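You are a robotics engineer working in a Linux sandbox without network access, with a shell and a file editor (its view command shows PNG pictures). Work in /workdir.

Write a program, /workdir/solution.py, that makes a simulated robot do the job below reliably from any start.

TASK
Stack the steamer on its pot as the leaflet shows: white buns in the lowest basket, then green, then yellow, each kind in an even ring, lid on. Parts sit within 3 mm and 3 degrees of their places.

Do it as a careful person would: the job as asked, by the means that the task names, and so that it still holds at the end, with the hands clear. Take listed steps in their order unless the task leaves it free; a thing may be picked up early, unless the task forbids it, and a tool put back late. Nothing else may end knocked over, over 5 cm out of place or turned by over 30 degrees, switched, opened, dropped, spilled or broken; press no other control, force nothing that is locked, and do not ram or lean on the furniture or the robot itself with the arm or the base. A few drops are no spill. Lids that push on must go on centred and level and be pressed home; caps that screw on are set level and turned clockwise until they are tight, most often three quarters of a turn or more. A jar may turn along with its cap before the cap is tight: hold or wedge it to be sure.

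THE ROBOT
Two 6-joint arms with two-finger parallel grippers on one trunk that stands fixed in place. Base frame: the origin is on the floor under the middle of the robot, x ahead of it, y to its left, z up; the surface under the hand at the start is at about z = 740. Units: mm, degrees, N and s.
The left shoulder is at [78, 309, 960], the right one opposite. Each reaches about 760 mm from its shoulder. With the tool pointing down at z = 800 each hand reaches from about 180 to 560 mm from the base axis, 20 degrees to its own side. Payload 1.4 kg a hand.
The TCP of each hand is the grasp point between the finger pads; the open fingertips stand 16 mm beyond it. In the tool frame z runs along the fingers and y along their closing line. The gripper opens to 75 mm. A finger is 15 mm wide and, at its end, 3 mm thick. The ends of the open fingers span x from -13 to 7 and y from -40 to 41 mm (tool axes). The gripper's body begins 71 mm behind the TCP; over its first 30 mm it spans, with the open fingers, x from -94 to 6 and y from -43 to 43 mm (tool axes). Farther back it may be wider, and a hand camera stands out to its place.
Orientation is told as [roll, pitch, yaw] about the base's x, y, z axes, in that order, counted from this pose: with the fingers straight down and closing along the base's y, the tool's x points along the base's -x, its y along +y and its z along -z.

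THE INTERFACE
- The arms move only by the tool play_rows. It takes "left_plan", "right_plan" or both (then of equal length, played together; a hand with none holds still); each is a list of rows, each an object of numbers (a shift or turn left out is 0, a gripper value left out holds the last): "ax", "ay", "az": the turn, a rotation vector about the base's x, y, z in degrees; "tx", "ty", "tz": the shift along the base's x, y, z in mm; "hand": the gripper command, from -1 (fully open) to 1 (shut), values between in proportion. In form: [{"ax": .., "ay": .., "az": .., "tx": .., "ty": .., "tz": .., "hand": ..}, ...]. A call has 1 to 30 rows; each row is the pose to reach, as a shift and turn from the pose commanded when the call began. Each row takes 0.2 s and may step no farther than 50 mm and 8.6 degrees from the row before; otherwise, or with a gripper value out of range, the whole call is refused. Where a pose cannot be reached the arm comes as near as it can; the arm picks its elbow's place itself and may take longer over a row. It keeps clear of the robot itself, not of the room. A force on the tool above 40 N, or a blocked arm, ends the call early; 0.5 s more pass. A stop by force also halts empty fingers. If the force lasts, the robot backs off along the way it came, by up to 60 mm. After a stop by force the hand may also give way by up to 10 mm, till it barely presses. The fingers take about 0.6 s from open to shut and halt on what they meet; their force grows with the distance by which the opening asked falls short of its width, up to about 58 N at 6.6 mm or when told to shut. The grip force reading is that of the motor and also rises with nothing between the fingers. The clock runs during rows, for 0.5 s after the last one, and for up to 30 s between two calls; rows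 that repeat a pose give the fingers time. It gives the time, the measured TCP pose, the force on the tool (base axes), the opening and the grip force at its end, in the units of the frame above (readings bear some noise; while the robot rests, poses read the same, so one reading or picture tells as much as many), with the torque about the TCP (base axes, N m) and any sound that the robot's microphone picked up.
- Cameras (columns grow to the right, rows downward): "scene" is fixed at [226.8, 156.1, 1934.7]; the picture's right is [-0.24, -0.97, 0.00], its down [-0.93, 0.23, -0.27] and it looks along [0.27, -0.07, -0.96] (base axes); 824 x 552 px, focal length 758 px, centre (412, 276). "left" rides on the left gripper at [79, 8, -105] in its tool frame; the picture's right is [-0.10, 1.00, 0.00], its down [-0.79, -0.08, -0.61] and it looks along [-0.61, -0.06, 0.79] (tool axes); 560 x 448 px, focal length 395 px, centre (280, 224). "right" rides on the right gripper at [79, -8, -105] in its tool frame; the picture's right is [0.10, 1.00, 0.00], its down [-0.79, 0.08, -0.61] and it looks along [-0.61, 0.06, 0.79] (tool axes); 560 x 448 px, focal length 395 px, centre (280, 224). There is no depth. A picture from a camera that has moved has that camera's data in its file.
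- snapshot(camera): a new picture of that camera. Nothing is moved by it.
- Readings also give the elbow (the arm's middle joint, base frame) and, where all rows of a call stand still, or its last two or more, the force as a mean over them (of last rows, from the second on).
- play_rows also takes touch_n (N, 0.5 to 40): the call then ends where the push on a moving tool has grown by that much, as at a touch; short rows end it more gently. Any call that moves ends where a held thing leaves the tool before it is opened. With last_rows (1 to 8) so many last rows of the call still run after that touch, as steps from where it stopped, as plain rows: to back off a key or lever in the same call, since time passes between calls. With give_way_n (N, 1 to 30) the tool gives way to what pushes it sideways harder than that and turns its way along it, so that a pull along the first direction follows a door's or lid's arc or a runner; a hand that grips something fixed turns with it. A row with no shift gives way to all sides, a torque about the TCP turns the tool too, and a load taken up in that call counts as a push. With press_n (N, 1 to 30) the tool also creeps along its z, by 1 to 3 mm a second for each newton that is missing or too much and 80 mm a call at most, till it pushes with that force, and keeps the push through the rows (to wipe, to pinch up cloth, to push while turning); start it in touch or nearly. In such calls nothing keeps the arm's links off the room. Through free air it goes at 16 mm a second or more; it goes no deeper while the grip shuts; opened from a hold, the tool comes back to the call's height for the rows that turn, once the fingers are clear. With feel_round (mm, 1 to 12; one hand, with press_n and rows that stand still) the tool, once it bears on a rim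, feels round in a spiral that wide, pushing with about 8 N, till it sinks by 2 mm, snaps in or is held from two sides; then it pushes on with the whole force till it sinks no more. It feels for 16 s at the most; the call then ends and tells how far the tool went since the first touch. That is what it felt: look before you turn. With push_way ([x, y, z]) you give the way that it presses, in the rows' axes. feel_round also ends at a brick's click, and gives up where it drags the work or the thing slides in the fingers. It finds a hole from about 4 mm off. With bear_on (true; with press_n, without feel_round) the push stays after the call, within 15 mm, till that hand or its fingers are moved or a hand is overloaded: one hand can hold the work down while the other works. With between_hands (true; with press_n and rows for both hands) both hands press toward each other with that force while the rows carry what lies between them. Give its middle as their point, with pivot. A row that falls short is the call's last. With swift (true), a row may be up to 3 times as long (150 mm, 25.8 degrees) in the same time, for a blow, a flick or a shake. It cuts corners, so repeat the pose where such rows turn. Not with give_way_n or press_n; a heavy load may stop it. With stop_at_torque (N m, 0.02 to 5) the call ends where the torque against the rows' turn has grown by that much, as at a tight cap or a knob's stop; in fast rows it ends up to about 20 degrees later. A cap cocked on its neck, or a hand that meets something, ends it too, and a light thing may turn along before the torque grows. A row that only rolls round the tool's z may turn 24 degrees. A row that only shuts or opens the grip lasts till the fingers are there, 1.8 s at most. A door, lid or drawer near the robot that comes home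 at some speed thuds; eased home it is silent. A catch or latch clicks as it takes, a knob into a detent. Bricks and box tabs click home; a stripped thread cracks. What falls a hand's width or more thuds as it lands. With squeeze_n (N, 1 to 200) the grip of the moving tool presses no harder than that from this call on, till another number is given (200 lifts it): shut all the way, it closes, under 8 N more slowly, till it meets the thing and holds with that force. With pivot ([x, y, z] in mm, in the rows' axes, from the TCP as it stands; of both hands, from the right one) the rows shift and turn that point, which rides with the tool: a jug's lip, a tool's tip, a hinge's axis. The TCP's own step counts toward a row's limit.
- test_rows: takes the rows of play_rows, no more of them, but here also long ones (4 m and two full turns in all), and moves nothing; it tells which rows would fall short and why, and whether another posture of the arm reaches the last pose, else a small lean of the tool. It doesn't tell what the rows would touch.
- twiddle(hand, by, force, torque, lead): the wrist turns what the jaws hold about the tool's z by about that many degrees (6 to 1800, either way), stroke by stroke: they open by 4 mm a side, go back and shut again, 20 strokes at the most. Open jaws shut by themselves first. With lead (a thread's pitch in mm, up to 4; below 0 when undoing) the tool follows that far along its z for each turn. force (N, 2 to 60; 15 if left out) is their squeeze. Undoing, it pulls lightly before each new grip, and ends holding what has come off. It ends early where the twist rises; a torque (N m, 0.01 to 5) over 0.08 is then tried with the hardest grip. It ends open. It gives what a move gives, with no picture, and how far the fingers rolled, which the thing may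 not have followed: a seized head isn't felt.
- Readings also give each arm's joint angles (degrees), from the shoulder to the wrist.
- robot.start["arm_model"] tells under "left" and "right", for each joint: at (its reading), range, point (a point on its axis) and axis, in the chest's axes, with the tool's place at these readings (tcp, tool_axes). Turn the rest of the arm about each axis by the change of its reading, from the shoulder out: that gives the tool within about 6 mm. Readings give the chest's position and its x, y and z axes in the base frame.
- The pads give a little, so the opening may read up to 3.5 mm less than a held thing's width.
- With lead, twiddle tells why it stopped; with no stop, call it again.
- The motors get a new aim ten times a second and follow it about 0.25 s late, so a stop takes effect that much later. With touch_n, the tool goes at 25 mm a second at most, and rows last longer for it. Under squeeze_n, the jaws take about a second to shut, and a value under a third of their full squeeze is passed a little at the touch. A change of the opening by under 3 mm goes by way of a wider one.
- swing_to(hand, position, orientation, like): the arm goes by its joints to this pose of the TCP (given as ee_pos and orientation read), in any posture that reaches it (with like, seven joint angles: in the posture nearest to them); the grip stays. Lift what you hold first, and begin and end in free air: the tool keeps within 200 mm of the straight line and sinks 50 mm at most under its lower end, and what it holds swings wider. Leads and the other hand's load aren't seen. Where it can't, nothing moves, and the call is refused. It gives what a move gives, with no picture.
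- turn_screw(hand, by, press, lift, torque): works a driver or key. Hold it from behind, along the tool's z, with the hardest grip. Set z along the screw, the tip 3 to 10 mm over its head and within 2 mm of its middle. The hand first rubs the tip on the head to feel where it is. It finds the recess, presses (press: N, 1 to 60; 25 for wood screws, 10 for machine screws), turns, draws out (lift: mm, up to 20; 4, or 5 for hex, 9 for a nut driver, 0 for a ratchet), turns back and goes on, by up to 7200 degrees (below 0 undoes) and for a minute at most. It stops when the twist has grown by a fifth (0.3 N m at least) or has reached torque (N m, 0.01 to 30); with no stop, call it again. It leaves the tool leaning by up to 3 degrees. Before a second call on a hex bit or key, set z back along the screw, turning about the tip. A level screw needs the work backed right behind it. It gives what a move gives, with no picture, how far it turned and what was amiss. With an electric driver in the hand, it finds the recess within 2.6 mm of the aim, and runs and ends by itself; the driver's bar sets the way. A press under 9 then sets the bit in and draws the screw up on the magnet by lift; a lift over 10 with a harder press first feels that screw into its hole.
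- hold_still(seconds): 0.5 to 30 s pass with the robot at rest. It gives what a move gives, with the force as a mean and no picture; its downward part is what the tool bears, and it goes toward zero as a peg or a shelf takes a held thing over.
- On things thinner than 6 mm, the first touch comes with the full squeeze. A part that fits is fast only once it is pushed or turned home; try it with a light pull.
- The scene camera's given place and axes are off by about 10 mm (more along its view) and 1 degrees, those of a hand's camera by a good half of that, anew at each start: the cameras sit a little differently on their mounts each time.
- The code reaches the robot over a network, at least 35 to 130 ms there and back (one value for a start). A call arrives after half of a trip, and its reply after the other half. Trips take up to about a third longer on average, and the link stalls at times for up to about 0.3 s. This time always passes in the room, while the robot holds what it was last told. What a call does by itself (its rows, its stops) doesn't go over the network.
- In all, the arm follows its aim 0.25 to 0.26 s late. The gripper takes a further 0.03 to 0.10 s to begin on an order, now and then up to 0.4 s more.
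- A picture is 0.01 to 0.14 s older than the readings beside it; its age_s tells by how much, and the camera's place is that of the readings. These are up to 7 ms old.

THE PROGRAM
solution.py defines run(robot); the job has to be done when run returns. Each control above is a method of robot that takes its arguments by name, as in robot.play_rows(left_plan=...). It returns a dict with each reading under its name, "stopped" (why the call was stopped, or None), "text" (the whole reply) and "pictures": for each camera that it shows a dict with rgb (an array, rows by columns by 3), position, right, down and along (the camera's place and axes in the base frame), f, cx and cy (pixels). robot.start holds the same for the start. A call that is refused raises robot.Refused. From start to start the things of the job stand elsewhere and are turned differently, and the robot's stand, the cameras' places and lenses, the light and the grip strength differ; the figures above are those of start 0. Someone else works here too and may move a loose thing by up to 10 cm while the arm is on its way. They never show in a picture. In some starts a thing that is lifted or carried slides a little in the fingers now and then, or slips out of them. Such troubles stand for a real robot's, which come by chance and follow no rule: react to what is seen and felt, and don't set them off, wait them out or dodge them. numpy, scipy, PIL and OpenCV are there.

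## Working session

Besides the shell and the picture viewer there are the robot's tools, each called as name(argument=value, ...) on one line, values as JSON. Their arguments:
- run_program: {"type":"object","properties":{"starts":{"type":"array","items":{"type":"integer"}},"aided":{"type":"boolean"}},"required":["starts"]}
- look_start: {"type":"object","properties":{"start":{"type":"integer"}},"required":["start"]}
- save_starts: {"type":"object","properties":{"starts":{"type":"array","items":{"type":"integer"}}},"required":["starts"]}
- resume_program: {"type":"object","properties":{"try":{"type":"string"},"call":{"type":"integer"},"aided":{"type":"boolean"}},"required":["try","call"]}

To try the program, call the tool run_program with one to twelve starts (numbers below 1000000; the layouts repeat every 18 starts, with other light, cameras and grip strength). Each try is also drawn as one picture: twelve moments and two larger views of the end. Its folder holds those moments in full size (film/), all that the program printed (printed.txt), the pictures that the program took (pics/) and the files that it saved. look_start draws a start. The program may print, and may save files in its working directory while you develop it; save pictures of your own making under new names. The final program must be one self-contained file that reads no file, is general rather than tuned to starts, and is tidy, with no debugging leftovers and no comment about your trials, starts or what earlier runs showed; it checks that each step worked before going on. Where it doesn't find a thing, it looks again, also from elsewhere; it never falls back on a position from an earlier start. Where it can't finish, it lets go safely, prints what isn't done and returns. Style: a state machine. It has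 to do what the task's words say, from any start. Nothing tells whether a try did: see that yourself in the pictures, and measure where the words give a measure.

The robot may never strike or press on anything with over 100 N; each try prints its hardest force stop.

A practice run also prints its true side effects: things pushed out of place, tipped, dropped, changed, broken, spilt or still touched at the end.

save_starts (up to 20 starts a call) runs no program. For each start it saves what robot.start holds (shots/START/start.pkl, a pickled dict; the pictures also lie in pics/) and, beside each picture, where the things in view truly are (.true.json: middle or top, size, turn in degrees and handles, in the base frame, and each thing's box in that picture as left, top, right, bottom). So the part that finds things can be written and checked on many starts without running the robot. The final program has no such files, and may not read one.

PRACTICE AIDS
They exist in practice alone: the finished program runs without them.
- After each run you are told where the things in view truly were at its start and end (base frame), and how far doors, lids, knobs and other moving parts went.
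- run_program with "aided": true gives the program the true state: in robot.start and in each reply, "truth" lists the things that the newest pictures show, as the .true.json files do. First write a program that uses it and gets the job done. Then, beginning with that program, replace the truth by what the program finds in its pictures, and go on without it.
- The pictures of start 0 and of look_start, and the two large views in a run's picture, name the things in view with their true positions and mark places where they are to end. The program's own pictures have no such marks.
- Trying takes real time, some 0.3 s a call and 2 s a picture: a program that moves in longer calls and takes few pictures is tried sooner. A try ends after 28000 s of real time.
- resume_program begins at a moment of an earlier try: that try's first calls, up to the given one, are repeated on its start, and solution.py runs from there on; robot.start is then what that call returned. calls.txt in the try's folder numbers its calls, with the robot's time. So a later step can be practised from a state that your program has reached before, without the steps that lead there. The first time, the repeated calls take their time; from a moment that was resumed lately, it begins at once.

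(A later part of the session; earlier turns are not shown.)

```bash
cd /workdir; cat dev/src/e_hand.py dev/src/f_world.py
```

```text
# ---------------------------------------------------------------- the hands

class Trouble(Exception):
    """A step did not go as planned."""


def finger_points(width):
    """Points on the outside of both fingers, in the tool's frame."""
    z = np.array([16, 11, 5, -2, -9, -15, -21, -27, -33, -39, -46, -58.0])
    near = np.interp(-z, [-16, 11, 46, 58], [2.6, 7.5, 21.5, 24])
    far = np.interp(-z, [-16, 29, 35, 45], [-8, -45, -55, -81])
    rows = [np.c_[6 + share * (far - 6), width / 2 + near + share * (1.2 - 0.45 * near), z]
            for share in (0, 0.33, 0.66, 1)]
    half = np.vstack(rows + [np.c_[far, np.full(len(z), width / 2), z][:8]])
    return np.vstack([half, half * [1, -1, 1]])


def rim_points(radius, height, count=24):
    return radius * heading(np.arange(count) * 360.0 / count) + height * UP


def silhouette(kind):
    """Points whose hull is a part, about its middle."""
    if kind in OUTLINES:
        return np.vstack([rim_points(radius, height - BUN_MIDDLE, 12) for radius, height in OUTLINES[kind][::2]])
    points = np.vstack([rim_points(BASKET_RIM[1], height) for height in (0, FOOT - MIDDLES[kind])]
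                       + [rim_points(BASKET_RIM[0], -MIDDLES[kind])])
    return np.vstack([points, rim_points(24, LID_HEIGHT - LID_EDGE, 8)]) if kind == "lid" else points


class Hold:
    """A part in a hand: its middle and its axes in the tool's frame."""

    def __init__(self, kind, middle, axes):
        self.kind, self.middle, self.axes = kind, middle, axes
        self.cov = axes @ np.diag([2.0, 2.0, 0.7]) ** 2 @ axes.T

    def points(self):
        return self.middle + silhouette(self.kind) @ self.axes.T

    def measure(self, view):
        """Updates the hold from a view posed in the tool's frame; returns whether the part showed."""
        return self._measure_bun(view) if self.kind in OUTLINES else self._measure_round(view)

    def _measure_bun(self, view):
        fit = fit_bun(view, self.kind, self.middle, self.axes[:, 2], 4.0)
        dbg('  hold', self.kind, self.middle.round(1), 'fit', fit.origin.round(1), round(fit.support, 2), round(fit.seen, 2))  #DBG
        if fit.support < 0.5 or fit.seen < 0.25:
            return False
        sight, change = fit.origin - view.position, fit.origin - self.middle
        noise = (np.linalg.inv(fit.information[:3, :3] + 1e-3 * np.eye(3)) + np.outer(sight, sight) * 0.01 ** 2
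                 + 0.04 * np.eye(3))
        if change @ np.linalg.solve(self.cov + noise, change) > 12:
            self.cov = self.cov + np.diag([25.0, 1.0, 25.0])
        gain = self.cov @ np.linalg.inv(self.cov + noise)
        self.middle, self.cov = self.middle + gain @ change, self.cov - gain @ self.cov + 0.1 * np.eye(3)
        return True

    def _measure_round(self, view):
        fit = find_held(view, self.kind, self.middle, self.axes[:, 2])
        dbg('  hold', self.kind, self.middle.round(1), 'fit', fit.origin.round(1), 'tilt', np.degrees(fit.axis - self.axes[:, 2]).round(1), round(fit.support, 2), round(fit.seen, 2))  #DBG
        if fit.support < 0.66:
            return False
        level = tilt_to(fit.axis)
        yaw, before = YAW_FINDERS[self.kind](view, fit), bearing(self.axes[:, 0] @ level)
        dbg('  hold yaw', None if yaw is None else round(wrap(yaw - before, 180), 1))  #DBG
        self.middle = fit.origin
        self.axes = level @ about(2, before + (0 if yaw is None else wrap(yaw - before, 180)))
        return True


class Hand:
    """One arm with its gripper and its camera."""

    def __init__(self, robot, name, belief):
        start = robot.start
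        self.robot, self.name, self.hold, self.greys = robot, name, None, []
        self.kinematics = Kinematics(start["arm_model"][name], np.array(start["chest position"]))
        self._note(start)
        self.commanded = self.read
        self.model = ArmModel(self.kinematics, belief, self.angles)
        view = View(start["pictures"][name])
        self.given_mount = (view.position - self.read[0]) @ self.read[1], self.read[1].T @ view.axes
        self.mount, self.mount_support = self.given_mount, 0.0
        self.calibrate(start["pictures"][name])

    def _note(self, reply):
        orientation = Rotation.from_euler("xyz", reply[self.name + "_orientation"], degrees=True)
        self.read = np.array(reply[self.name + "_ee_pos"]), orientation.as_matrix() @ TOOL_DOWN
        self.width = reply[self.name + "_gripper_width"]

    @property
    def angles(self):
        return self.kinematics.angles(*self.read)[0]

    @property
    def pose(self):
        return self.model.tool(self.angles)

    def calibrate(self, picture):
        """Learns the table's grey and, from the fingers, how the camera sits."""
        view = View(picture)
        self.greys.append(view.grey)
        if self.mount_support < 0.9:
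            view.position, view.axes = self.given_mount
            position, axes, support = fit_mount(view, self.width)
            if support > max(self.mount_support, 0.5):
                self.mount, self.mount_support = (position, axes), support

    def view(self, calibrating=False):
        """A new picture, with the hand masked out."""
        picture = self.robot.snapshot(camera=self.name)["pictures"][self.name]
        if calibrating:
            self.calibrate(picture)
        view = View(picture, np.median(self.greys, axis=0))
        axes = view.axes @ self.given_mount[1].T
        self.read = view.position - axes @ self.given_mount[0], axes
        self.model.arrive(self.angles)
        view.position, view.axes = self.mount
        view.hide(*hand_hulls(self.width))
        self.aim(view)
        return view

    def camera(self, angles, errors=None):
        position, axes = self.model.tool(angles, errors)
        return position + axes @ self.mount[0], axes @ self.mount[1]

    def aim(self, view):
        view.position, view.axes = self.camera(self.angles)

    def take_hold(self, thing):
        """Notes how a thing lies in the fingers that have just shut on it."""
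        position, axes = self.pose
        middle = (thing.middle - position) @ axes
        own = axes.T @ tilt_to(thing.axis) @ about(2, thing.yaw)
        middle[1] = {"basket": np.sign(middle[1]) * (BASKET_RIM[1] - 3.2),
                     "lid": (LID_EDGE - LID_BAR) * own[1, 2]}.get(thing.kind, 0.0)
        self.hold = Hold(thing.kind, middle, own)

    def holds(self):
        return self.width > (20 if self.hold.kind in OUTLINES else 1.5)

    def see_hold(self, view):
        """Measures the held part in a view and masks it out; returns whether it showed."""
        view.position, view.axes = self.mount
        shown = self.hold.measure(view)
        view.hide(self.hold.points())
        self.aim(view)
        return shown

    def body(self, angles, widths, hold=None):
        """Balls that cover the hand at these openings, the forearm and a held part."""
        camera = self.mount[0] - 8 * self.mount[1][:, 2]
        balls = [(x, y, -86, 16) for x in (-9, -44, -79) for y in (-34, 0, 34)]
        balls += [(-44, 0, -125, 40), (-44, 0, -166, 48), (*camera, 13), (*camera - [28, 0, 0], 8)]
        points = np.vstack([finger_points(width) for width in np.ravel(widths)] + ([hold.points()] if hold else []))
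        balls = np.vstack([np.pad(points, ((0, 0), (0, 1))), balls])
        links, axes = self.model.links(angles)
        forearm = links[..., 2:3, :] + np.array([[0], [0.3], [0.6]]) * (links[..., 1:2, :] - links[..., 2:3, :])
        points = links[..., 4:, :] + balls[:, :3] @ np.swapaxes(axes, -1, -2)
        return np.concatenate([points, forearm], -2), np.r_[balls[:, 3], 50, 45, 45]

    def play(self, positions, axes, **options):
        """Plays poses as the arm reads them; returns False where the call was cut short."""
        for first in range(0, len(positions), 30):
            part = slice(first, first + 30)
            shifts = np.c_[positions[part] - self.commanded[0], rotvec_of(axes[part] @ self.commanded[1].T)]
            rows = [dict(zip(("tx", "ty", "tz", "ax", "ay", "az"), row)) for row in shifts.tolist()]
            reply = self.robot.play_rows(**{self.name + "_plan": rows}, **options)
            self._note(reply)
            self.commanded = positions[part][-1], axes[part][-1]
            if reply["stopped"] or "out of reach" in reply["text"] or self.lag() > 25:
                dbg('CUT', self.name, reply["stopped"], reply["text"][:300], self.lag())  #DBG
                self.commanded = self.read
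                return False
        return True

    def lag(self):
        return np.linalg.norm(self.commanded[0] - self.read[0])

    def follow(self, path):
        """Moves along a list of joint readings, gently at both ends."""
        points, axes = self.kinematics.chain(path)
        turns = np.linalg.norm(rotvec_of(axes[1:] @ np.swapaxes(axes[:-1], 1, 2)), axis=1)
        steps = np.maximum(np.linalg.norm(np.diff(points[:, -1], axis=0), axis=1) / 36, turns / 7.5)
        length = np.r_[0, np.cumsum(steps + 1e-6)]
        speeds = np.ones(int(length[-1]) + 3)
        speeds[[0, 1, -2, -1]] *= 0.4, 0.8, 0.7, 0.3
        marks = np.r_[np.cumsum(speeds) / speeds.sum(), 1] * length[-1]
        points, axes = self.kinematics.chain(np.stack([np.interp(marks, length, joint) for joint in path.T], -1))
        return self.play(points[:, -1], axes)

    def slide(self, position, axes, step=15.0, gain=1.0, **options):
        """Moves the tool straight by what separates it from a true pose, as far as the arm reaches."""
        points, goal = self.kinematics.chain(self.model.solve(position, axes)[0])
        shift, twist = gain * (points[-1] - self.read[0]), gain * rotvec_of(goal @ self.read[1].T)

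        def poses(shares):
            return self.commanded[0] + shares[:, None] * shift, turn(shares[:, None] * twist) @ self.commanded[1]

        shares = np.linspace(0, 1, 41)
        share = shares[self.kinematics.reaches(*poses(shares))].max(initial=0)
        if share < 1: dbg('  SHORT', share)  #DBG
        count = int(share * max(np.linalg.norm(shift) / step, np.linalg.norm(twist) / 4)) + 1
        played = share > 0 and self.play(*poses(share * np.arange(1, count + 1) / count), **options)
        dbg('  slide', np.round(shift, 1), np.round(twist, 1), 'err', np.round(self.pose[0] - position, 1), 'lag', np.round(self.commanded[0] - self.read[0], 1))  #DBG
        return played

    def settle(self, position, axes, across=0.6, up=1.0, tries=6, point=np.zeros(3)):
        """Corrects the arm's friction till a point of the tool is in place; returns what is left."""
        for attempt in range(tries):
            self.slide(position, axes, gain=0.75 if attempt else 1.0)
            now = self.pose
            error = now[0] + now[1] @ point - position - axes @ point
            if (np.hypot(*error[:2]) < across and abs(error[2]) < up) or self.lag() > 12:
                break
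        return error

    def grip(self, width, **options):
        row = {"hand": float(np.clip(1 - width / 37.5, -1, 1))}
        self._note(self.robot.play_rows(**{self.name + "_plan": [row]}, **options))


# ---------------------------------------------------------------- the things on the table

class Thing:
    """A part whose middle (for the round parts, that of the top edge) and heading the belief tracks."""

    def __init__(self, belief, kind, middle):
        self.belief, self.kind, self.axis = belief, kind, UP
        self.failed_grips, self.plain_headings = [], 0
        self.indices = belief.add(np.r_[middle, 0], [100, 100, 30, 500])

    @property
    def middle(self):
        return self.belief.mean[self.indices[:3]]

    @property
    def yaw(self):
        return self.belief.mean[self.indices[3]]

    def apart(self, point):
        return np.linalg.norm((self.middle - point)[..., :2], axis=-1)

    def suppose(self, middle, yaw):
        """Takes in where a hand has just left it."""
        self.belief.correct(self.indices, lambda values: values - np.r_[middle, yaw], np.diag([4, 4, 3, 6.0]) ** 2)

    def stands_at(self, z, spread):
        """Takes in the height of the surface under it; returns whether that agrees with the pictures."""
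        return self.belief.correct(self.indices[2:3], lambda values: values - z - MIDDLES[self.kind],
                                   np.eye(1) * spread ** 2, 12) < 12


class Sighting:
    """A fit in its camera's own frame, so that it stays true while the belief changes."""

    def __init__(self, hand, view, kind, fit, yaw=None):
        self.hand, self.angles, self.kind = hand, hand.angles, kind
        self.place, self.axis = (fit.origin - view.position) @ view.axes, fit.axis @ view.axes
        self.heading = None if yaw is None else heading(yaw) @ view.axes
        self.plain = self.place[2] < 330 and unit(view.position - fit.origin)[2] > 0.65
        size = 3 if kind in OUTLINES else 6
        frame = np.kron(np.eye(size // 3), view.axes)
        known = fit.information[:size, :size] + np.diag([1e-3, 1e-3, 1e-3, 1, 1, 1][:size])
        self.noise = frame.T @ np.linalg.inv(known) @ frame + np.diag(([0.04] * 3 + [3e-6] * 3)[:size])
        self.noise[:3, :3] += np.outer(self.place, self.place) * (0.008 if kind in OUTLINES else 0.002) ** 2

    @property
    def middle(self):
        position, axes = self.hand.camera(self.angles)
        return position + axes @ self.place

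    @property
    def upward(self):
        return self.hand.camera(self.angles)[1] @ self.axis

    def correct(self, thing, gate=25.0):
        """Corrects the belief by this sighting of a thing, unless the two disagree."""
        level = len(self.noise) == 6 and thing.axis[2] == 1
        size = 6 if level else 3

        def misfit(values):
            position, axes = self.hand.camera(self.angles, values[:, :-4])
            shift = np.einsum("ni,nij->nj", values[:, -4:-1] - position, axes) - self.place
            return np.c_[shift, np.cross(self.axis, axes[:, 2])] if level else shift

        def misturn(values):
            way = self.hand.camera(self.angles, values[:, :-4])[1] @ self.heading
            turned = np.degrees(np.arctan2(way[:, 1], way[:, 0])) - values[:, -1]
            return (wrap(turned[0], 180) + wrap(turned - turned[0], 180))[:, None]

        indices = np.r_[self.hand.model.indices, thing.indices]
        surprise = thing.belief.correct(indices, misfit, self.noise[:size, :size], gate)
        if surprise > gate:
            dbg('   surprise', thing.kind, np.round(thing.middle, 1), np.round(self.middle - thing.middle, 1), round(surprise), np.round(self.upward, 3))  #DBG
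            return False
        if self.heading is not None:
            noise = np.eye(1) * (0.3 if self.plain else 4.0) ** 2
            thing.plain_headings += self.plain
            if thing.belief.correct(indices, misturn, noise, 20) > 20:
                dbg('   turned', thing.kind, thing.yaw, misturn(thing.belief.mean[indices][None]))  #DBG
                thing.belief.loosen(thing.indices[3:], 20.0)
                thing.belief.correct(indices, misturn, noise)
        return True


def outside(beyond, above):
    """Distance from a solid, given how far beside it and how far above it a point is."""
    return np.hypot(np.maximum(beyond, 0), np.maximum(above, 0)) + np.minimum(np.maximum(beyond, above), 0)


class World:
    """What is known of the table: trays, loose things, and the top part of the stack."""

    CELL = 4.0
    CELLS = np.stack(np.broadcast_arrays(np.arange(100, 900, CELL)[None], np.arange(-720, 860, CELL)[:, None],
                                         TABLE_Z + TRAY_HEIGHT / 2), -1)

    def __init__(self):
        self.belief = Belief()
        self.things, self.trays = [], []
        self.top, self.layers = None, 0
        self.table = np.zeros(self.CELLS.shape[:2])

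    def of_kind(self, kind):
        return [thing for thing in self.things if thing.kind == kind and thing is not self.top]

    def places(self, kind):
        return [thing.middle for thing in self.of_kind(kind)]

    def add(self, kind, middle):
        self.things.append(Thing(self.belief, kind, middle))
        return self.things[-1]

    def in_stack(self, point):
        return self.top is not None and self.top.apart(point) < BASKET_RIM[0]

    def shortfall(self, kind):
        """How many parts of a kind that are not covered yet have no known place."""
        counts = {bun: count for bun, count, _ in LAYERS[max(self.layers - 1, 0):]}
        counts.update(pot=self.top is None, basket=len(LAYERS) - self.layers, lid=self.layers <= len(LAYERS))
        return max(counts.get(kind, 0), 0) - len(self.of_kind(kind))

    def missing(self):
        return [kind for kind in MIDDLES if self.shortfall(kind) > 0]

    def pile_on(self, thing):
        """Makes a part the top of the stack and forgets what it covers."""
        self.things = [other for other in self.things if other is thing or not self.in_stack(other.middle)]
        self.top, self.layers = thing, self.layers + 1

    @contextmanager
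    def leaving_out(self, thing):
        """Has the pictures not matched with a thing that may be covered."""
        self.things.remove(thing)
        try:
            yield
        finally:
            self.things.append(thing)

    # -- surfaces

    def map_surfaces(self, views):
        """Finds the trays and the bare table in several views."""
        tray, table, weight = np.zeros((3,) + self.table.shape)
        for view in views:
            light, red, yellow = np.moveaxis(view.sample(view.colours, view.project(self.CELLS)), -1, 0)
            sure = view.sees(self.CELLS) * (np.linalg.norm(self.CELLS - view.position, axis=-1) / 400) ** -4
            tray += sure * ((red < -0.09) & (abs(yellow) < 0.2))
            table += sure * ((abs(red) < 0.07) & (abs(yellow) < 0.12) & (light > -0.7))
            weight += sure
        self.table = table / (weight + 0.02)
        votes = ((tray - table) / (weight + 0.02)).astype(np.float32)
        side, pivot = int(TRAY_SIDE / self.CELL), (votes.shape[1] / 2, votes.shape[0] / 2)
        self.trays = []
        while len(self.trays) < 2:
            options = []
            for yaw in np.arange(-45, 45, 1.0):
                back = cv2.getRotationMatrix2D(pivot, -yaw, 1.0)
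                back[:, 2] -= back[:, :2] @ [100, 0]
                turned = cv2.warpAffine(votes, back, (votes.shape[1] + 200, votes.shape[0]),
                                        flags=cv2.INTER_LINEAR | cv2.WARP_INVERSE_MAP)
                _, best, _, at = cv2.minMaxLoc(cv2.blur(turned, (side, side)))
                options.append((best, yaw, back @ np.r_[at, 1]))
            best, yaw, at = max(options, key=lambda option: option[0])
            if best < 0.08:
                break
            self.trays.append((self.CELLS[0, 0] + np.r_[at * self.CELL, 0], about(2, yaw)))
            votes[self.beyond_tray(self.CELLS, self.trays[-1]) < 15] = -1

    @staticmethod
    def beyond_tray(points, tray):
        return abs((points - tray[0]) @ tray[1][:, :2]).max(-1) - TRAY_SIDE / 2

    def surface(self, point):
        """The height of what a thing stands on at a place, and how sure that is."""
        if self.in_stack(point):
            return self.top.middle[2] - BASKET_DEPTH, 0.6
        beyond = min((self.beyond_tray(point, tray) for tray in self.trays), default=0.0)
        if abs(beyond) < 8:
            return TABLE_Z + TRAY_FLOOR / 2, 2.5
        return TABLE_Z + TRAY_FLOOR * (beyond < 0), 0.5

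    def bare(self, point, radius):
        """Whether a part of some radius can stand at a place on the table or on a tray."""
        beyond = min((self.beyond_tray(point, tray) for tray in self.trays), default=np.inf)
        near = np.linalg.norm((self.CELLS - point)[..., :2], axis=-1) < radius + 23
        return beyond < -radius - 22 or (beyond > radius + 15 and self.table[near].mean() > 0.7)

    def solids(self, without):
        """Upright rings and discs as (centre, inner radius, outer radius, top, rounding)."""
        for thing in self.things:
            middle = thing.middle
            if thing is without:
                continue
            if thing.kind == "yellow" or (thing.kind in OUTLINES and thing.axis[2] < 1):
                yield middle, -99, 11, middle[2] + 11, 5
            elif thing.kind in OUTLINES:
                yield middle, -99, 0, middle[2] - 2.5, 16.8
            elif thing.kind == "basket":
                yield middle, *BASKET_RIM, middle[2], 0
            elif thing.kind == "lid":
                yield middle, -99, BASKET_RIM[1], middle[2] + 4, 0
                yield middle, -99, 24, middle[2] + LID_HEIGHT - LID_EDGE, 0
            if thing.kind == "pot" or thing is self.top:
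                yield middle, *POT_RIM, TABLE_Z + POT_HEIGHT, 0
                for side in (-12, 12, 168, 192):
                    yield middle + 92 * heading(thing.yaw + side), -99, 18, TABLE_Z + POT_HEIGHT - POT_HANDLE_DROP, 5

    def clearance(self, points, radii, without=None):
        """The least distance of each set of balls from the things; flat surfaces count as twice as far."""
        trunk = outside(points[..., 0] - TRUNK_FRONT, abs(points[..., 1]) - TRUNK_SIDE) - radii
        gaps = np.minimum(trunk, 2 * (points[..., 2] - TABLE_Z - radii))
        low, high = (bound(points.reshape(-1, 3), axis=0) for bound in (np.min, np.max))
        for tray in self.trays:
            beyond = self.beyond_tray(points, tray)
            floor = 2 * (outside(beyond, points[..., 2] - TABLE_Z - TRAY_FLOOR) - radii)
            rim = outside(abs(beyond + 4) - 5, points[..., 2] - TABLE_Z - TRAY_HEIGHT) - radii
            gaps = np.minimum(gaps, np.minimum(floor, rim))
        for centre, inner, outer, top, rounding in self.solids(without):
            if np.all(abs(np.clip(centre, low, high) - centre)[:2] < outer + 60) and low[2] < top + 80:
                radius = np.hypot(points[..., 0] - centre[0], points[..., 1] - centre[1])
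                beyond = np.maximum(inner - radius, radius - outer)
                gaps = np.minimum(gaps, outside(beyond, points[..., 2] - top) - rounding - radii)
        return gaps.min(-1)

    # -- seeing

    def hidden(self, eyes, points):
        """Whether the stack stands between eyes and points beside it."""
        if self.top is None:
            return np.zeros(np.broadcast(eyes, points).shape[:-1], bool)
        line = points + np.linspace(0, 1, 30)[:, None, None] * (eyes - points)
        blocked = (self.top.apart(line) < POT_RIM[1] + 10) & (line[..., 2] < self.top.middle[2])
        return blocked.any(0) & (self.top.apart(points) > POT_RIM[1] + 10)

    def shows(self, view, points):
        """Whether a view would show buns at these points well."""
        whole = view.sees(points[:, None] + rim_points(25, 0, 6)).all(1)
        return whole & (np.linalg.norm(points - view.position, axis=1) < 450) & ~self.hidden(view.position, points)

    def see(self, hand, view, wide=False):
        """Updates the belief from a view; returns the things that it shows."""
        sightings = []
        for thing in self.things:
            if thing.kind in RIMS and view.sees(thing.middle + rim_points(BASKET_RIM[1], 0)).mean() > 0.3:
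                sightings += self._sight_known(hand, view, thing)
        if wide:
            sightings += self._sight_others(hand, view, sightings)
        seen = self._take_in(view, sightings)
        hand.aim(view)

        def in_the_open(point):
            return (130 < point[0] < 800 and np.linalg.norm(point - view.position) < 650
                    and all(thing.apart(point) > 70 for thing in self.things if thing.kind in RIMS))

        seen += self._take_in(view, [Sighting(hand, view, kind, fit) for kind in OUTLINES for fit in find_buns(
            view, kind, TABLE_Z + TRAY_FLOOR / 2, in_the_open, self.places(kind))])
        hand.aim(view)
        return seen

    def see_inside(self, hand, view, kind):
        """Updates the buns of a kind in the top basket; returns those that the view shows."""
        view.keep(self.top.middle + rim_points(BASKET_RIM[0] + 1, 0, 48))
        fits = find_buns(view, kind, self.top.middle[2] - BASKET_DEPTH, self.in_stack, self.places(kind), 0.1, 0.4)
        return self._take_in(view, [Sighting(hand, view, kind, fit) for fit in fits])

    @staticmethod
    def _rim(view, kind, middle, axis, least_seen):
        fit = fit_rim(view, RIMS[kind], middle, axis, 14.0)
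        if fit.seen < least_seen or fit.support < 0.74:
            return None
        rim = circle(view, fit, np.mean(RIMS[kind]))[0]
        yellow = np.median(view.sample(view.colours, view.project(rim))[view.sees(rim), 2])
        return fit if (yellow < 0.11) == (kind == "pot") else None

    def _sight_known(self, hand, view, thing):
        fit = self._rim(view, thing.kind, thing.middle, thing.axis, 0.28)
        if fit is None or abs(fit.origin[2] - thing.middle[2]) > 20:
            return []
        return [Sighting(hand, view, thing.kind, fit, YAW_FINDERS[thing.kind](view, fit))]

    def _sight_others(self, hand, view, known):
        """Searches the whole view for the stack's top, for baskets and for the lid."""
        top = (self.top.kind, self.top.middle[2]) if self.top else ("pot", TABLE_Z + POT_HEIGHT)
        found = []
        for kind, z in [top] + [(kind, TABLE_Z + TRAY_FLOOR / 2 + MIDDLES[kind]) for kind in ("basket", "lid")]:
            spots = islice(rim_spots(view, RIMS[kind], z, view.on_plane(np.array([280, 150.0]), z), 280), 40)
            for spot in islice((spot for spot in spots if all(
                    np.linalg.norm((spot - other.middle)[:2]) > 100 for other in known + found)), 5):
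                fit = self._rim(view, kind, spot, UP, 0.5)
                if fit and abs(fit.origin[2] - z) < 35 and (kind == "lid") == (weave_yaw(view, fit) is not None):
                    found.append(Sighting(hand, view, kind, fit, YAW_FINDERS[kind](view, fit)))
        return found

    def _take_in(self, view, sightings):
        """Matches sightings with known things, the nearest first; the others are moved or new things."""
        seen, doubtful = [], []

        def nearest(sighting):
            middle = sighting.middle
            return min(((np.linalg.norm((thing.middle - middle) * [1, 1, 2]), index)
                        for index, thing in enumerate(self.things)
                        if thing.kind == sighting.kind and thing not in seen), default=(np.inf, 0))

        while sightings:
            sighting = min(sightings, key=nearest)
            sightings.remove(sighting)
            distance, index = nearest(sighting)
            if distance < 60 and sighting.correct(self.things[index]):
                seen.append(self.things[index])
            else:
                doubtful.append(sighting)
        for sighting in doubtful:
            distance, index = nearest(sighting)
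            thing = self.things[index] if distance < 110 else None
            known = thing and (thing.kind in RIMS or distance < 24
                               or (self.shortfall(thing.kind) <= 0 and view.sees(thing.middle[None]).all()
                                   and self.in_stack(thing.middle) == self.in_stack(sighting.middle)))
            if known:
                dbg('   moved', thing.kind, thing.middle.round(1), sighting.middle.round(1))  #DBG
                self._doubt(thing, sighting.hand, distance)
            else:
                thing = self.add(sighting.kind, sighting.middle)
            placed = self._place(thing, sighting)
            if known or (placed and all(other is thing or np.linalg.norm(other.middle - thing.middle) > 20
                                        for other in self.of_kind(thing.kind))):
                seen.append(thing)
            else:
                self.things.remove(thing)
        return seen

    def _doubt(self, thing, hand, distance):
        """Opens the belief to a thing that shows that far from its place; a slight miss may be the arm's."""
        if thing is not self.top:
            self.belief.loosen(thing.indices, [30, 30, 5, distance])
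        elif distance < 6:
            self.belief.loosen(thing.indices, [1.5, 1.5, 0, 0.5])
            hand.model.doubt()
        else:
            self.things = [other for other in self.things if other is thing or not self.in_stack(other.middle)]
            self.belief.loosen(thing.indices, [30, 30, 0, distance])
            hand.model.doubt()

    def _place(self, thing, sighting):
        """Sets a new or moved thing by a sighting; returns whether such a thing can be there."""
        tilted = sighting.upward[2] < np.cos(np.radians(1.5)) and self.trays and thing.kind in ("basket", "lid")
        thing.axis = sighting.upward if tilted and thing is not self.top else UP
        if not sighting.correct(thing):
            return False
        if thing.kind == "pot":
            return thing.stands_at(TABLE_Z, 0.3)
        if thing.axis[2] < 1 or (thing.kind in RIMS and self.in_stack(thing.middle)):
            return True
        return thing.stands_at(*self.surface(thing.middle))
```

```bash
cd /workdir; cat dev/src/g_plan.py
```

```text
# ---------------------------------------------------------------- planning

YAWS = np.arange(0, 360, 6.0)[:, None]
OPEN_TO_TAKE = {"white": 50.0, "green": 50.0, "yellow": 48.0, "basket": 22.0, "lid": 30.0}
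OPEN_TO_LEAVE = {"white": 40.0, "green": 40.0, "yellow": 40.0, "basket": 22.0, "lid": 30.0}
GRIPPED = {"white": 33.0, "green": 33.0, "yellow": 31.0, "basket": 6.0, "lid": 8.0}
SQUEEZE = {"white": 10, "green": 10, "yellow": 10, "basket": 40, "lid": 40}


def grips(kind, yaw):
    """Ways to hold an upright part, by tool heading and variant: TCP from its middle, tool axes, awkwardness."""
    if kind == "lid":
        lean, roll = (grid.ravel() for grid in np.meshgrid(np.arange(-15, 31, 5.0), np.arange(-40, 41, 5.0)))
        axes = tool_axes(yaw + np.array([[90.0], [-90.0]]), lean, roll)
        return (LID_BAR - LID_EDGE) * UP - axes @ PADS, axes, 0.03 * abs(lean) + 0.03 * abs(roll)
    if kind == "basket":
        lean, side = (grid.ravel() for grid in np.meshgrid(np.arange(10, 36, 5.0), [1, -1]))
        axes = tool_axes(YAWS, lean)
        depth = 22.0
        pad_middle = depth * (np.tan(np.radians(39.5 - lean)) - np.tan(np.radians(lean))) / 2
        offsets = (np.mean(BASKET_RIM) * side[:, None] * axes[..., 1] - depth * UP - axes @ [-1, 0, 16]
                   - pad_middle[:, None] * heading(YAWS))
        return offsets, axes, 0.06 * abs(lean - 20)
    rolls = [0.0] if kind == "yellow" else [0.0, -7, 7]
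    lean, roll = (grid.ravel() for grid in np.meshgrid(np.r_[-10:46:5, 48:59:2.5], rolls))
    axes = tool_axes(YAWS, lean, roll)
    offsets = (WAISTS[kind] - BUN_MIDDLE) * UP - axes @ [0, 0, 10.5]
    lowest = (axes[..., 2, :] @ finger_points(OPEN_TO_TAKE[kind]).T).min(-1) + offsets[..., 2] + BUN_MIDDLE
    offsets[..., 2] += np.maximum(2.8 - lowest, 0)
    return offsets, axes, 0.02 * abs(lean - 10) + 0.15 * abs(roll)


def rate(world, hand, positions, axes, widths, rise, without):
    """Merit and clearance of tool poses that are reached from straight above."""
    angles, ease = hand.model.solve(positions, axes)
    ease = np.minimum(ease, hand.model.solve(positions + rise * UP, axes)[1])
    clear = np.full(ease.shape, -99.0)
    reached = ease > 1
    if reached.any():
        clear[reached] = world.clearance(*hand.body(angles[reached], widths), without)
    merit = -6 * np.exp(-clear / 2.5) - 4 * np.exp(-np.maximum(ease, 0) / 8) - 0.004 * abs(angles[..., 5])
    return merit, clear


def rise_at(world, kind, point):
    """How far above its place a part is brought before it is lowered."""
    if kind not in OUTLINES:
        return 26.0
    return BASKET_DEPTH + 10 if world.in_stack(point) else 40.0


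def opening_at(world, kind, point):
    return OPEN_TO_LEAVE[kind] + 2 if kind in OUTLINES and world.in_stack(point) else OPEN_TO_TAKE[kind]


def plan_grip(world, hand, thing, middle, goal, goal_yaw, least):
    """The best grip on a thing at middle from which it can be set down at goal: (TCP from middle, axes) or None."""
    kind = thing.kind
    offsets, axes, awkward = grips(kind, thing.yaw)
    tilt = tilt_to(thing.axis)
    taking, clear = rate(world, hand, middle + offsets @ tilt.T, tilt @ axes,
                         (opening_at(world, kind, middle), GRIPPED[kind]), rise_at(world, kind, middle), thing)
    taking[clear < least] = -np.inf
    for failed in thing.failed_grips:
        taking -= 5 * (np.einsum("...ij,ij", tilt @ axes, failed) > 2.7)
    if np.isinf(taking).all():
        return None
    leaving = []
    for spin in [0] if goal_yaw is None else goal_yaw - thing.yaw + np.array([0, 180]):
        spun = about(2, spin)
        merit, clear = rate(world, hand, goal + offsets @ spun.T + UP, spun @ axes, OPEN_TO_LEAVE[kind],
                            rise_at(world, kind, goal), thing)
        leaving.append(np.where(clear < least, -np.inf, merit))
    total = taking + (leaving[0].max(0) if goal_yaw is None else np.maximum(*leaving)) - awkward
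    best = np.unravel_index(np.argmax(total), total.shape)
    return None if np.isinf(total[best]) else (tilt @ offsets[best], tilt @ axes[best])


def plan_set_down(world, hand, goal, goal_yaw):
    """The best heading at which to set the held part down at goal, or None."""
    hold = hand.hold
    yaws = np.arange(0, 360, 3.0) if goal_yaw is None else goal_yaw + np.array([0, 180.0])
    axes = about(2, yaws) @ hold.axes.T
    merit, clear = rate(world, hand, goal + UP - axes @ hold.middle, axes, OPEN_TO_LEAVE[hold.kind],
                        rise_at(world, hold.kind, goal), None)
    merit -= 0.002 * np.linalg.norm(rotvec_of(axes @ hand.pose[1].T), axis=1)
    best = np.argmax(merit)
    dbg('  set-down yaw', yaws[best], 'clear', clear[best].round(1), 'tool', tool_text(axes[best]))  #DBG
    return yaws[best] if clear[best] > -2 else None


def viewpoint(world, hand, point, distance, slant=0.0):
    """Readings at which a point shows clear of the fingers, from about that distance and slant, or None."""
    yaw, lean, roll, away = (grid.ravel() for grid in np.meshgrid(
        np.arange(0, 360, 10.0), np.arange(-15, 41, 7.0), [0, -12, 12.0], distance * np.array([0.9, 1, 1.15])))
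    axes = tool_axes(yaw, lean, roll)
    aside = -0.3 * np.sign(hand.hold.middle[1]) if hand.hold and hand.hold.kind == "basket" else 0.0
    sight = axes @ hand.mount[1] @ unit(np.array([aside, -0.29, 1]))
    angles, ease = hand.model.solve(point - away[:, None] * sight - axes @ hand.mount[0], axes)
    merit = (-abs(np.degrees(np.arccos(-sight[:, 2])) - slant) / 10 - 4 * abs(away / distance - 1)
             - abs(angles - hand.angles).sum(1) / 150 - 9 * world.hidden(point - away[:, None] * sight, point))
    order = np.flatnonzero(ease > 5)[np.argsort(-merit[ease > 5])][:300]
    if len(order):
        order = order[world.clearance(*hand.body(angles[order], 75.0, hand.hold)) > 20]
    return angles[order[0]] if len(order) else None


def peep(world, hand, view, position, axes, up):
    """Readings beside and above a tool pose from which much of the stack's rim shows past the held part, or None."""
    shifts = np.array([far * heading(way) + (up + more) * UP for far in np.arange(0, 201 + up, 15.0)
                       for way in np.arange(0, 360, 20.0) for more in (0, 30, 60)])
    rim = world.top.middle + rim_points(BASKET_RIM[1], 0)
    now = hand.pose
    shown = view.sees(now[0] + (rim - position - shifts[:, None]) @ axes @ now[1].T).mean(1)
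    angles, ease = hand.model.solve(position + shifts, np.broadcast_to(axes, (len(shifts), 3, 3)))
    merit = np.minimum(shown, 0.8 if up else 0.55) - np.linalg.norm(shifts, axis=1) / 500
    order = np.flatnonzero((ease > 0.5) & (shown > 0.35))
    order = order[np.argsort(-merit[order])][:60]
    if len(order):
        order = order[world.clearance(*hand.body(angles[order], hand.width, hand.hold)) > 12]
    if len(order): dbg('  peep', shifts[order[0]].round(), shown[order[0]])  #DBG
    return angles[order[0]] if len(order) else None


def column(hand, angles, top, pull):
    """Readings that raise the tool to a height; it draws in where the reach ends and leans where a joint does."""
    position, axes = hand.model.tool(angles)
    heights = np.linspace(position[2], top, int((top - position[2]) / 25) + 2)[1:]
    inward = unit((hand.kinematics.base - position) * [1, 1, 0])
    stops = position * [1, 1, 0] + heights[:, None, None] * UP + np.arange(0, 300, 8.0)[:, None] * inward
    options = hand.model.solve(stops, axes)[0]
    first = np.argmax(options[..., 2] > ELBOW_RANGE[0], axis=1)
    raised = [*options[np.arange(len(heights)), first], options[-1, first[-1]:][:pull // 8 + 1][-1]]
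    return [angles, *np.clip(raised, *hand.kinematics.limits.T)]


def route(world, hand, goal):
    """A path of readings up, across and down that keeps clear of the things."""
    start = hand.angles
    lowest = max(hand.model.tool(angles)[0][2] for angles in (start, goal))
    best, best_score = None, -np.inf
    for rise, pull in [(rise, pull) for rise in (0, 25, 55, 90, 130, 180, 240) for pull in (0, 100)]:
        up, down = (column(hand, angles, lowest + rise, pull) for angles in (start, goal))
        stops = np.array(up + down[::-1])
        path = np.vstack([np.linspace(a, b, int(abs(b - a).max() / 1.5) + 2)[:-1]
                          for a, b in zip(stops, stops[1:])] + [goal])
        clear = world.clearance(*hand.body(path, hand.width, hand.hold))
        gone = np.r_[0, np.cumsum(np.linalg.norm(np.diff(hand.model.tool(path)[0], axis=0), axis=1))]
        wanted = np.minimum(22, np.minimum(clear[0] + 0.25 * gone, clear[-1] + 0.25 * (gone[-1] - gone)) - 2)
        score = (clear - wanted).min()
        if score > best_score:
            best, best_score = path, score
        if score >= 0:
            break
    if best_score < 0: dbg('  route score', best_score)  #DBG
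    return best if best_score > -14 else None
```

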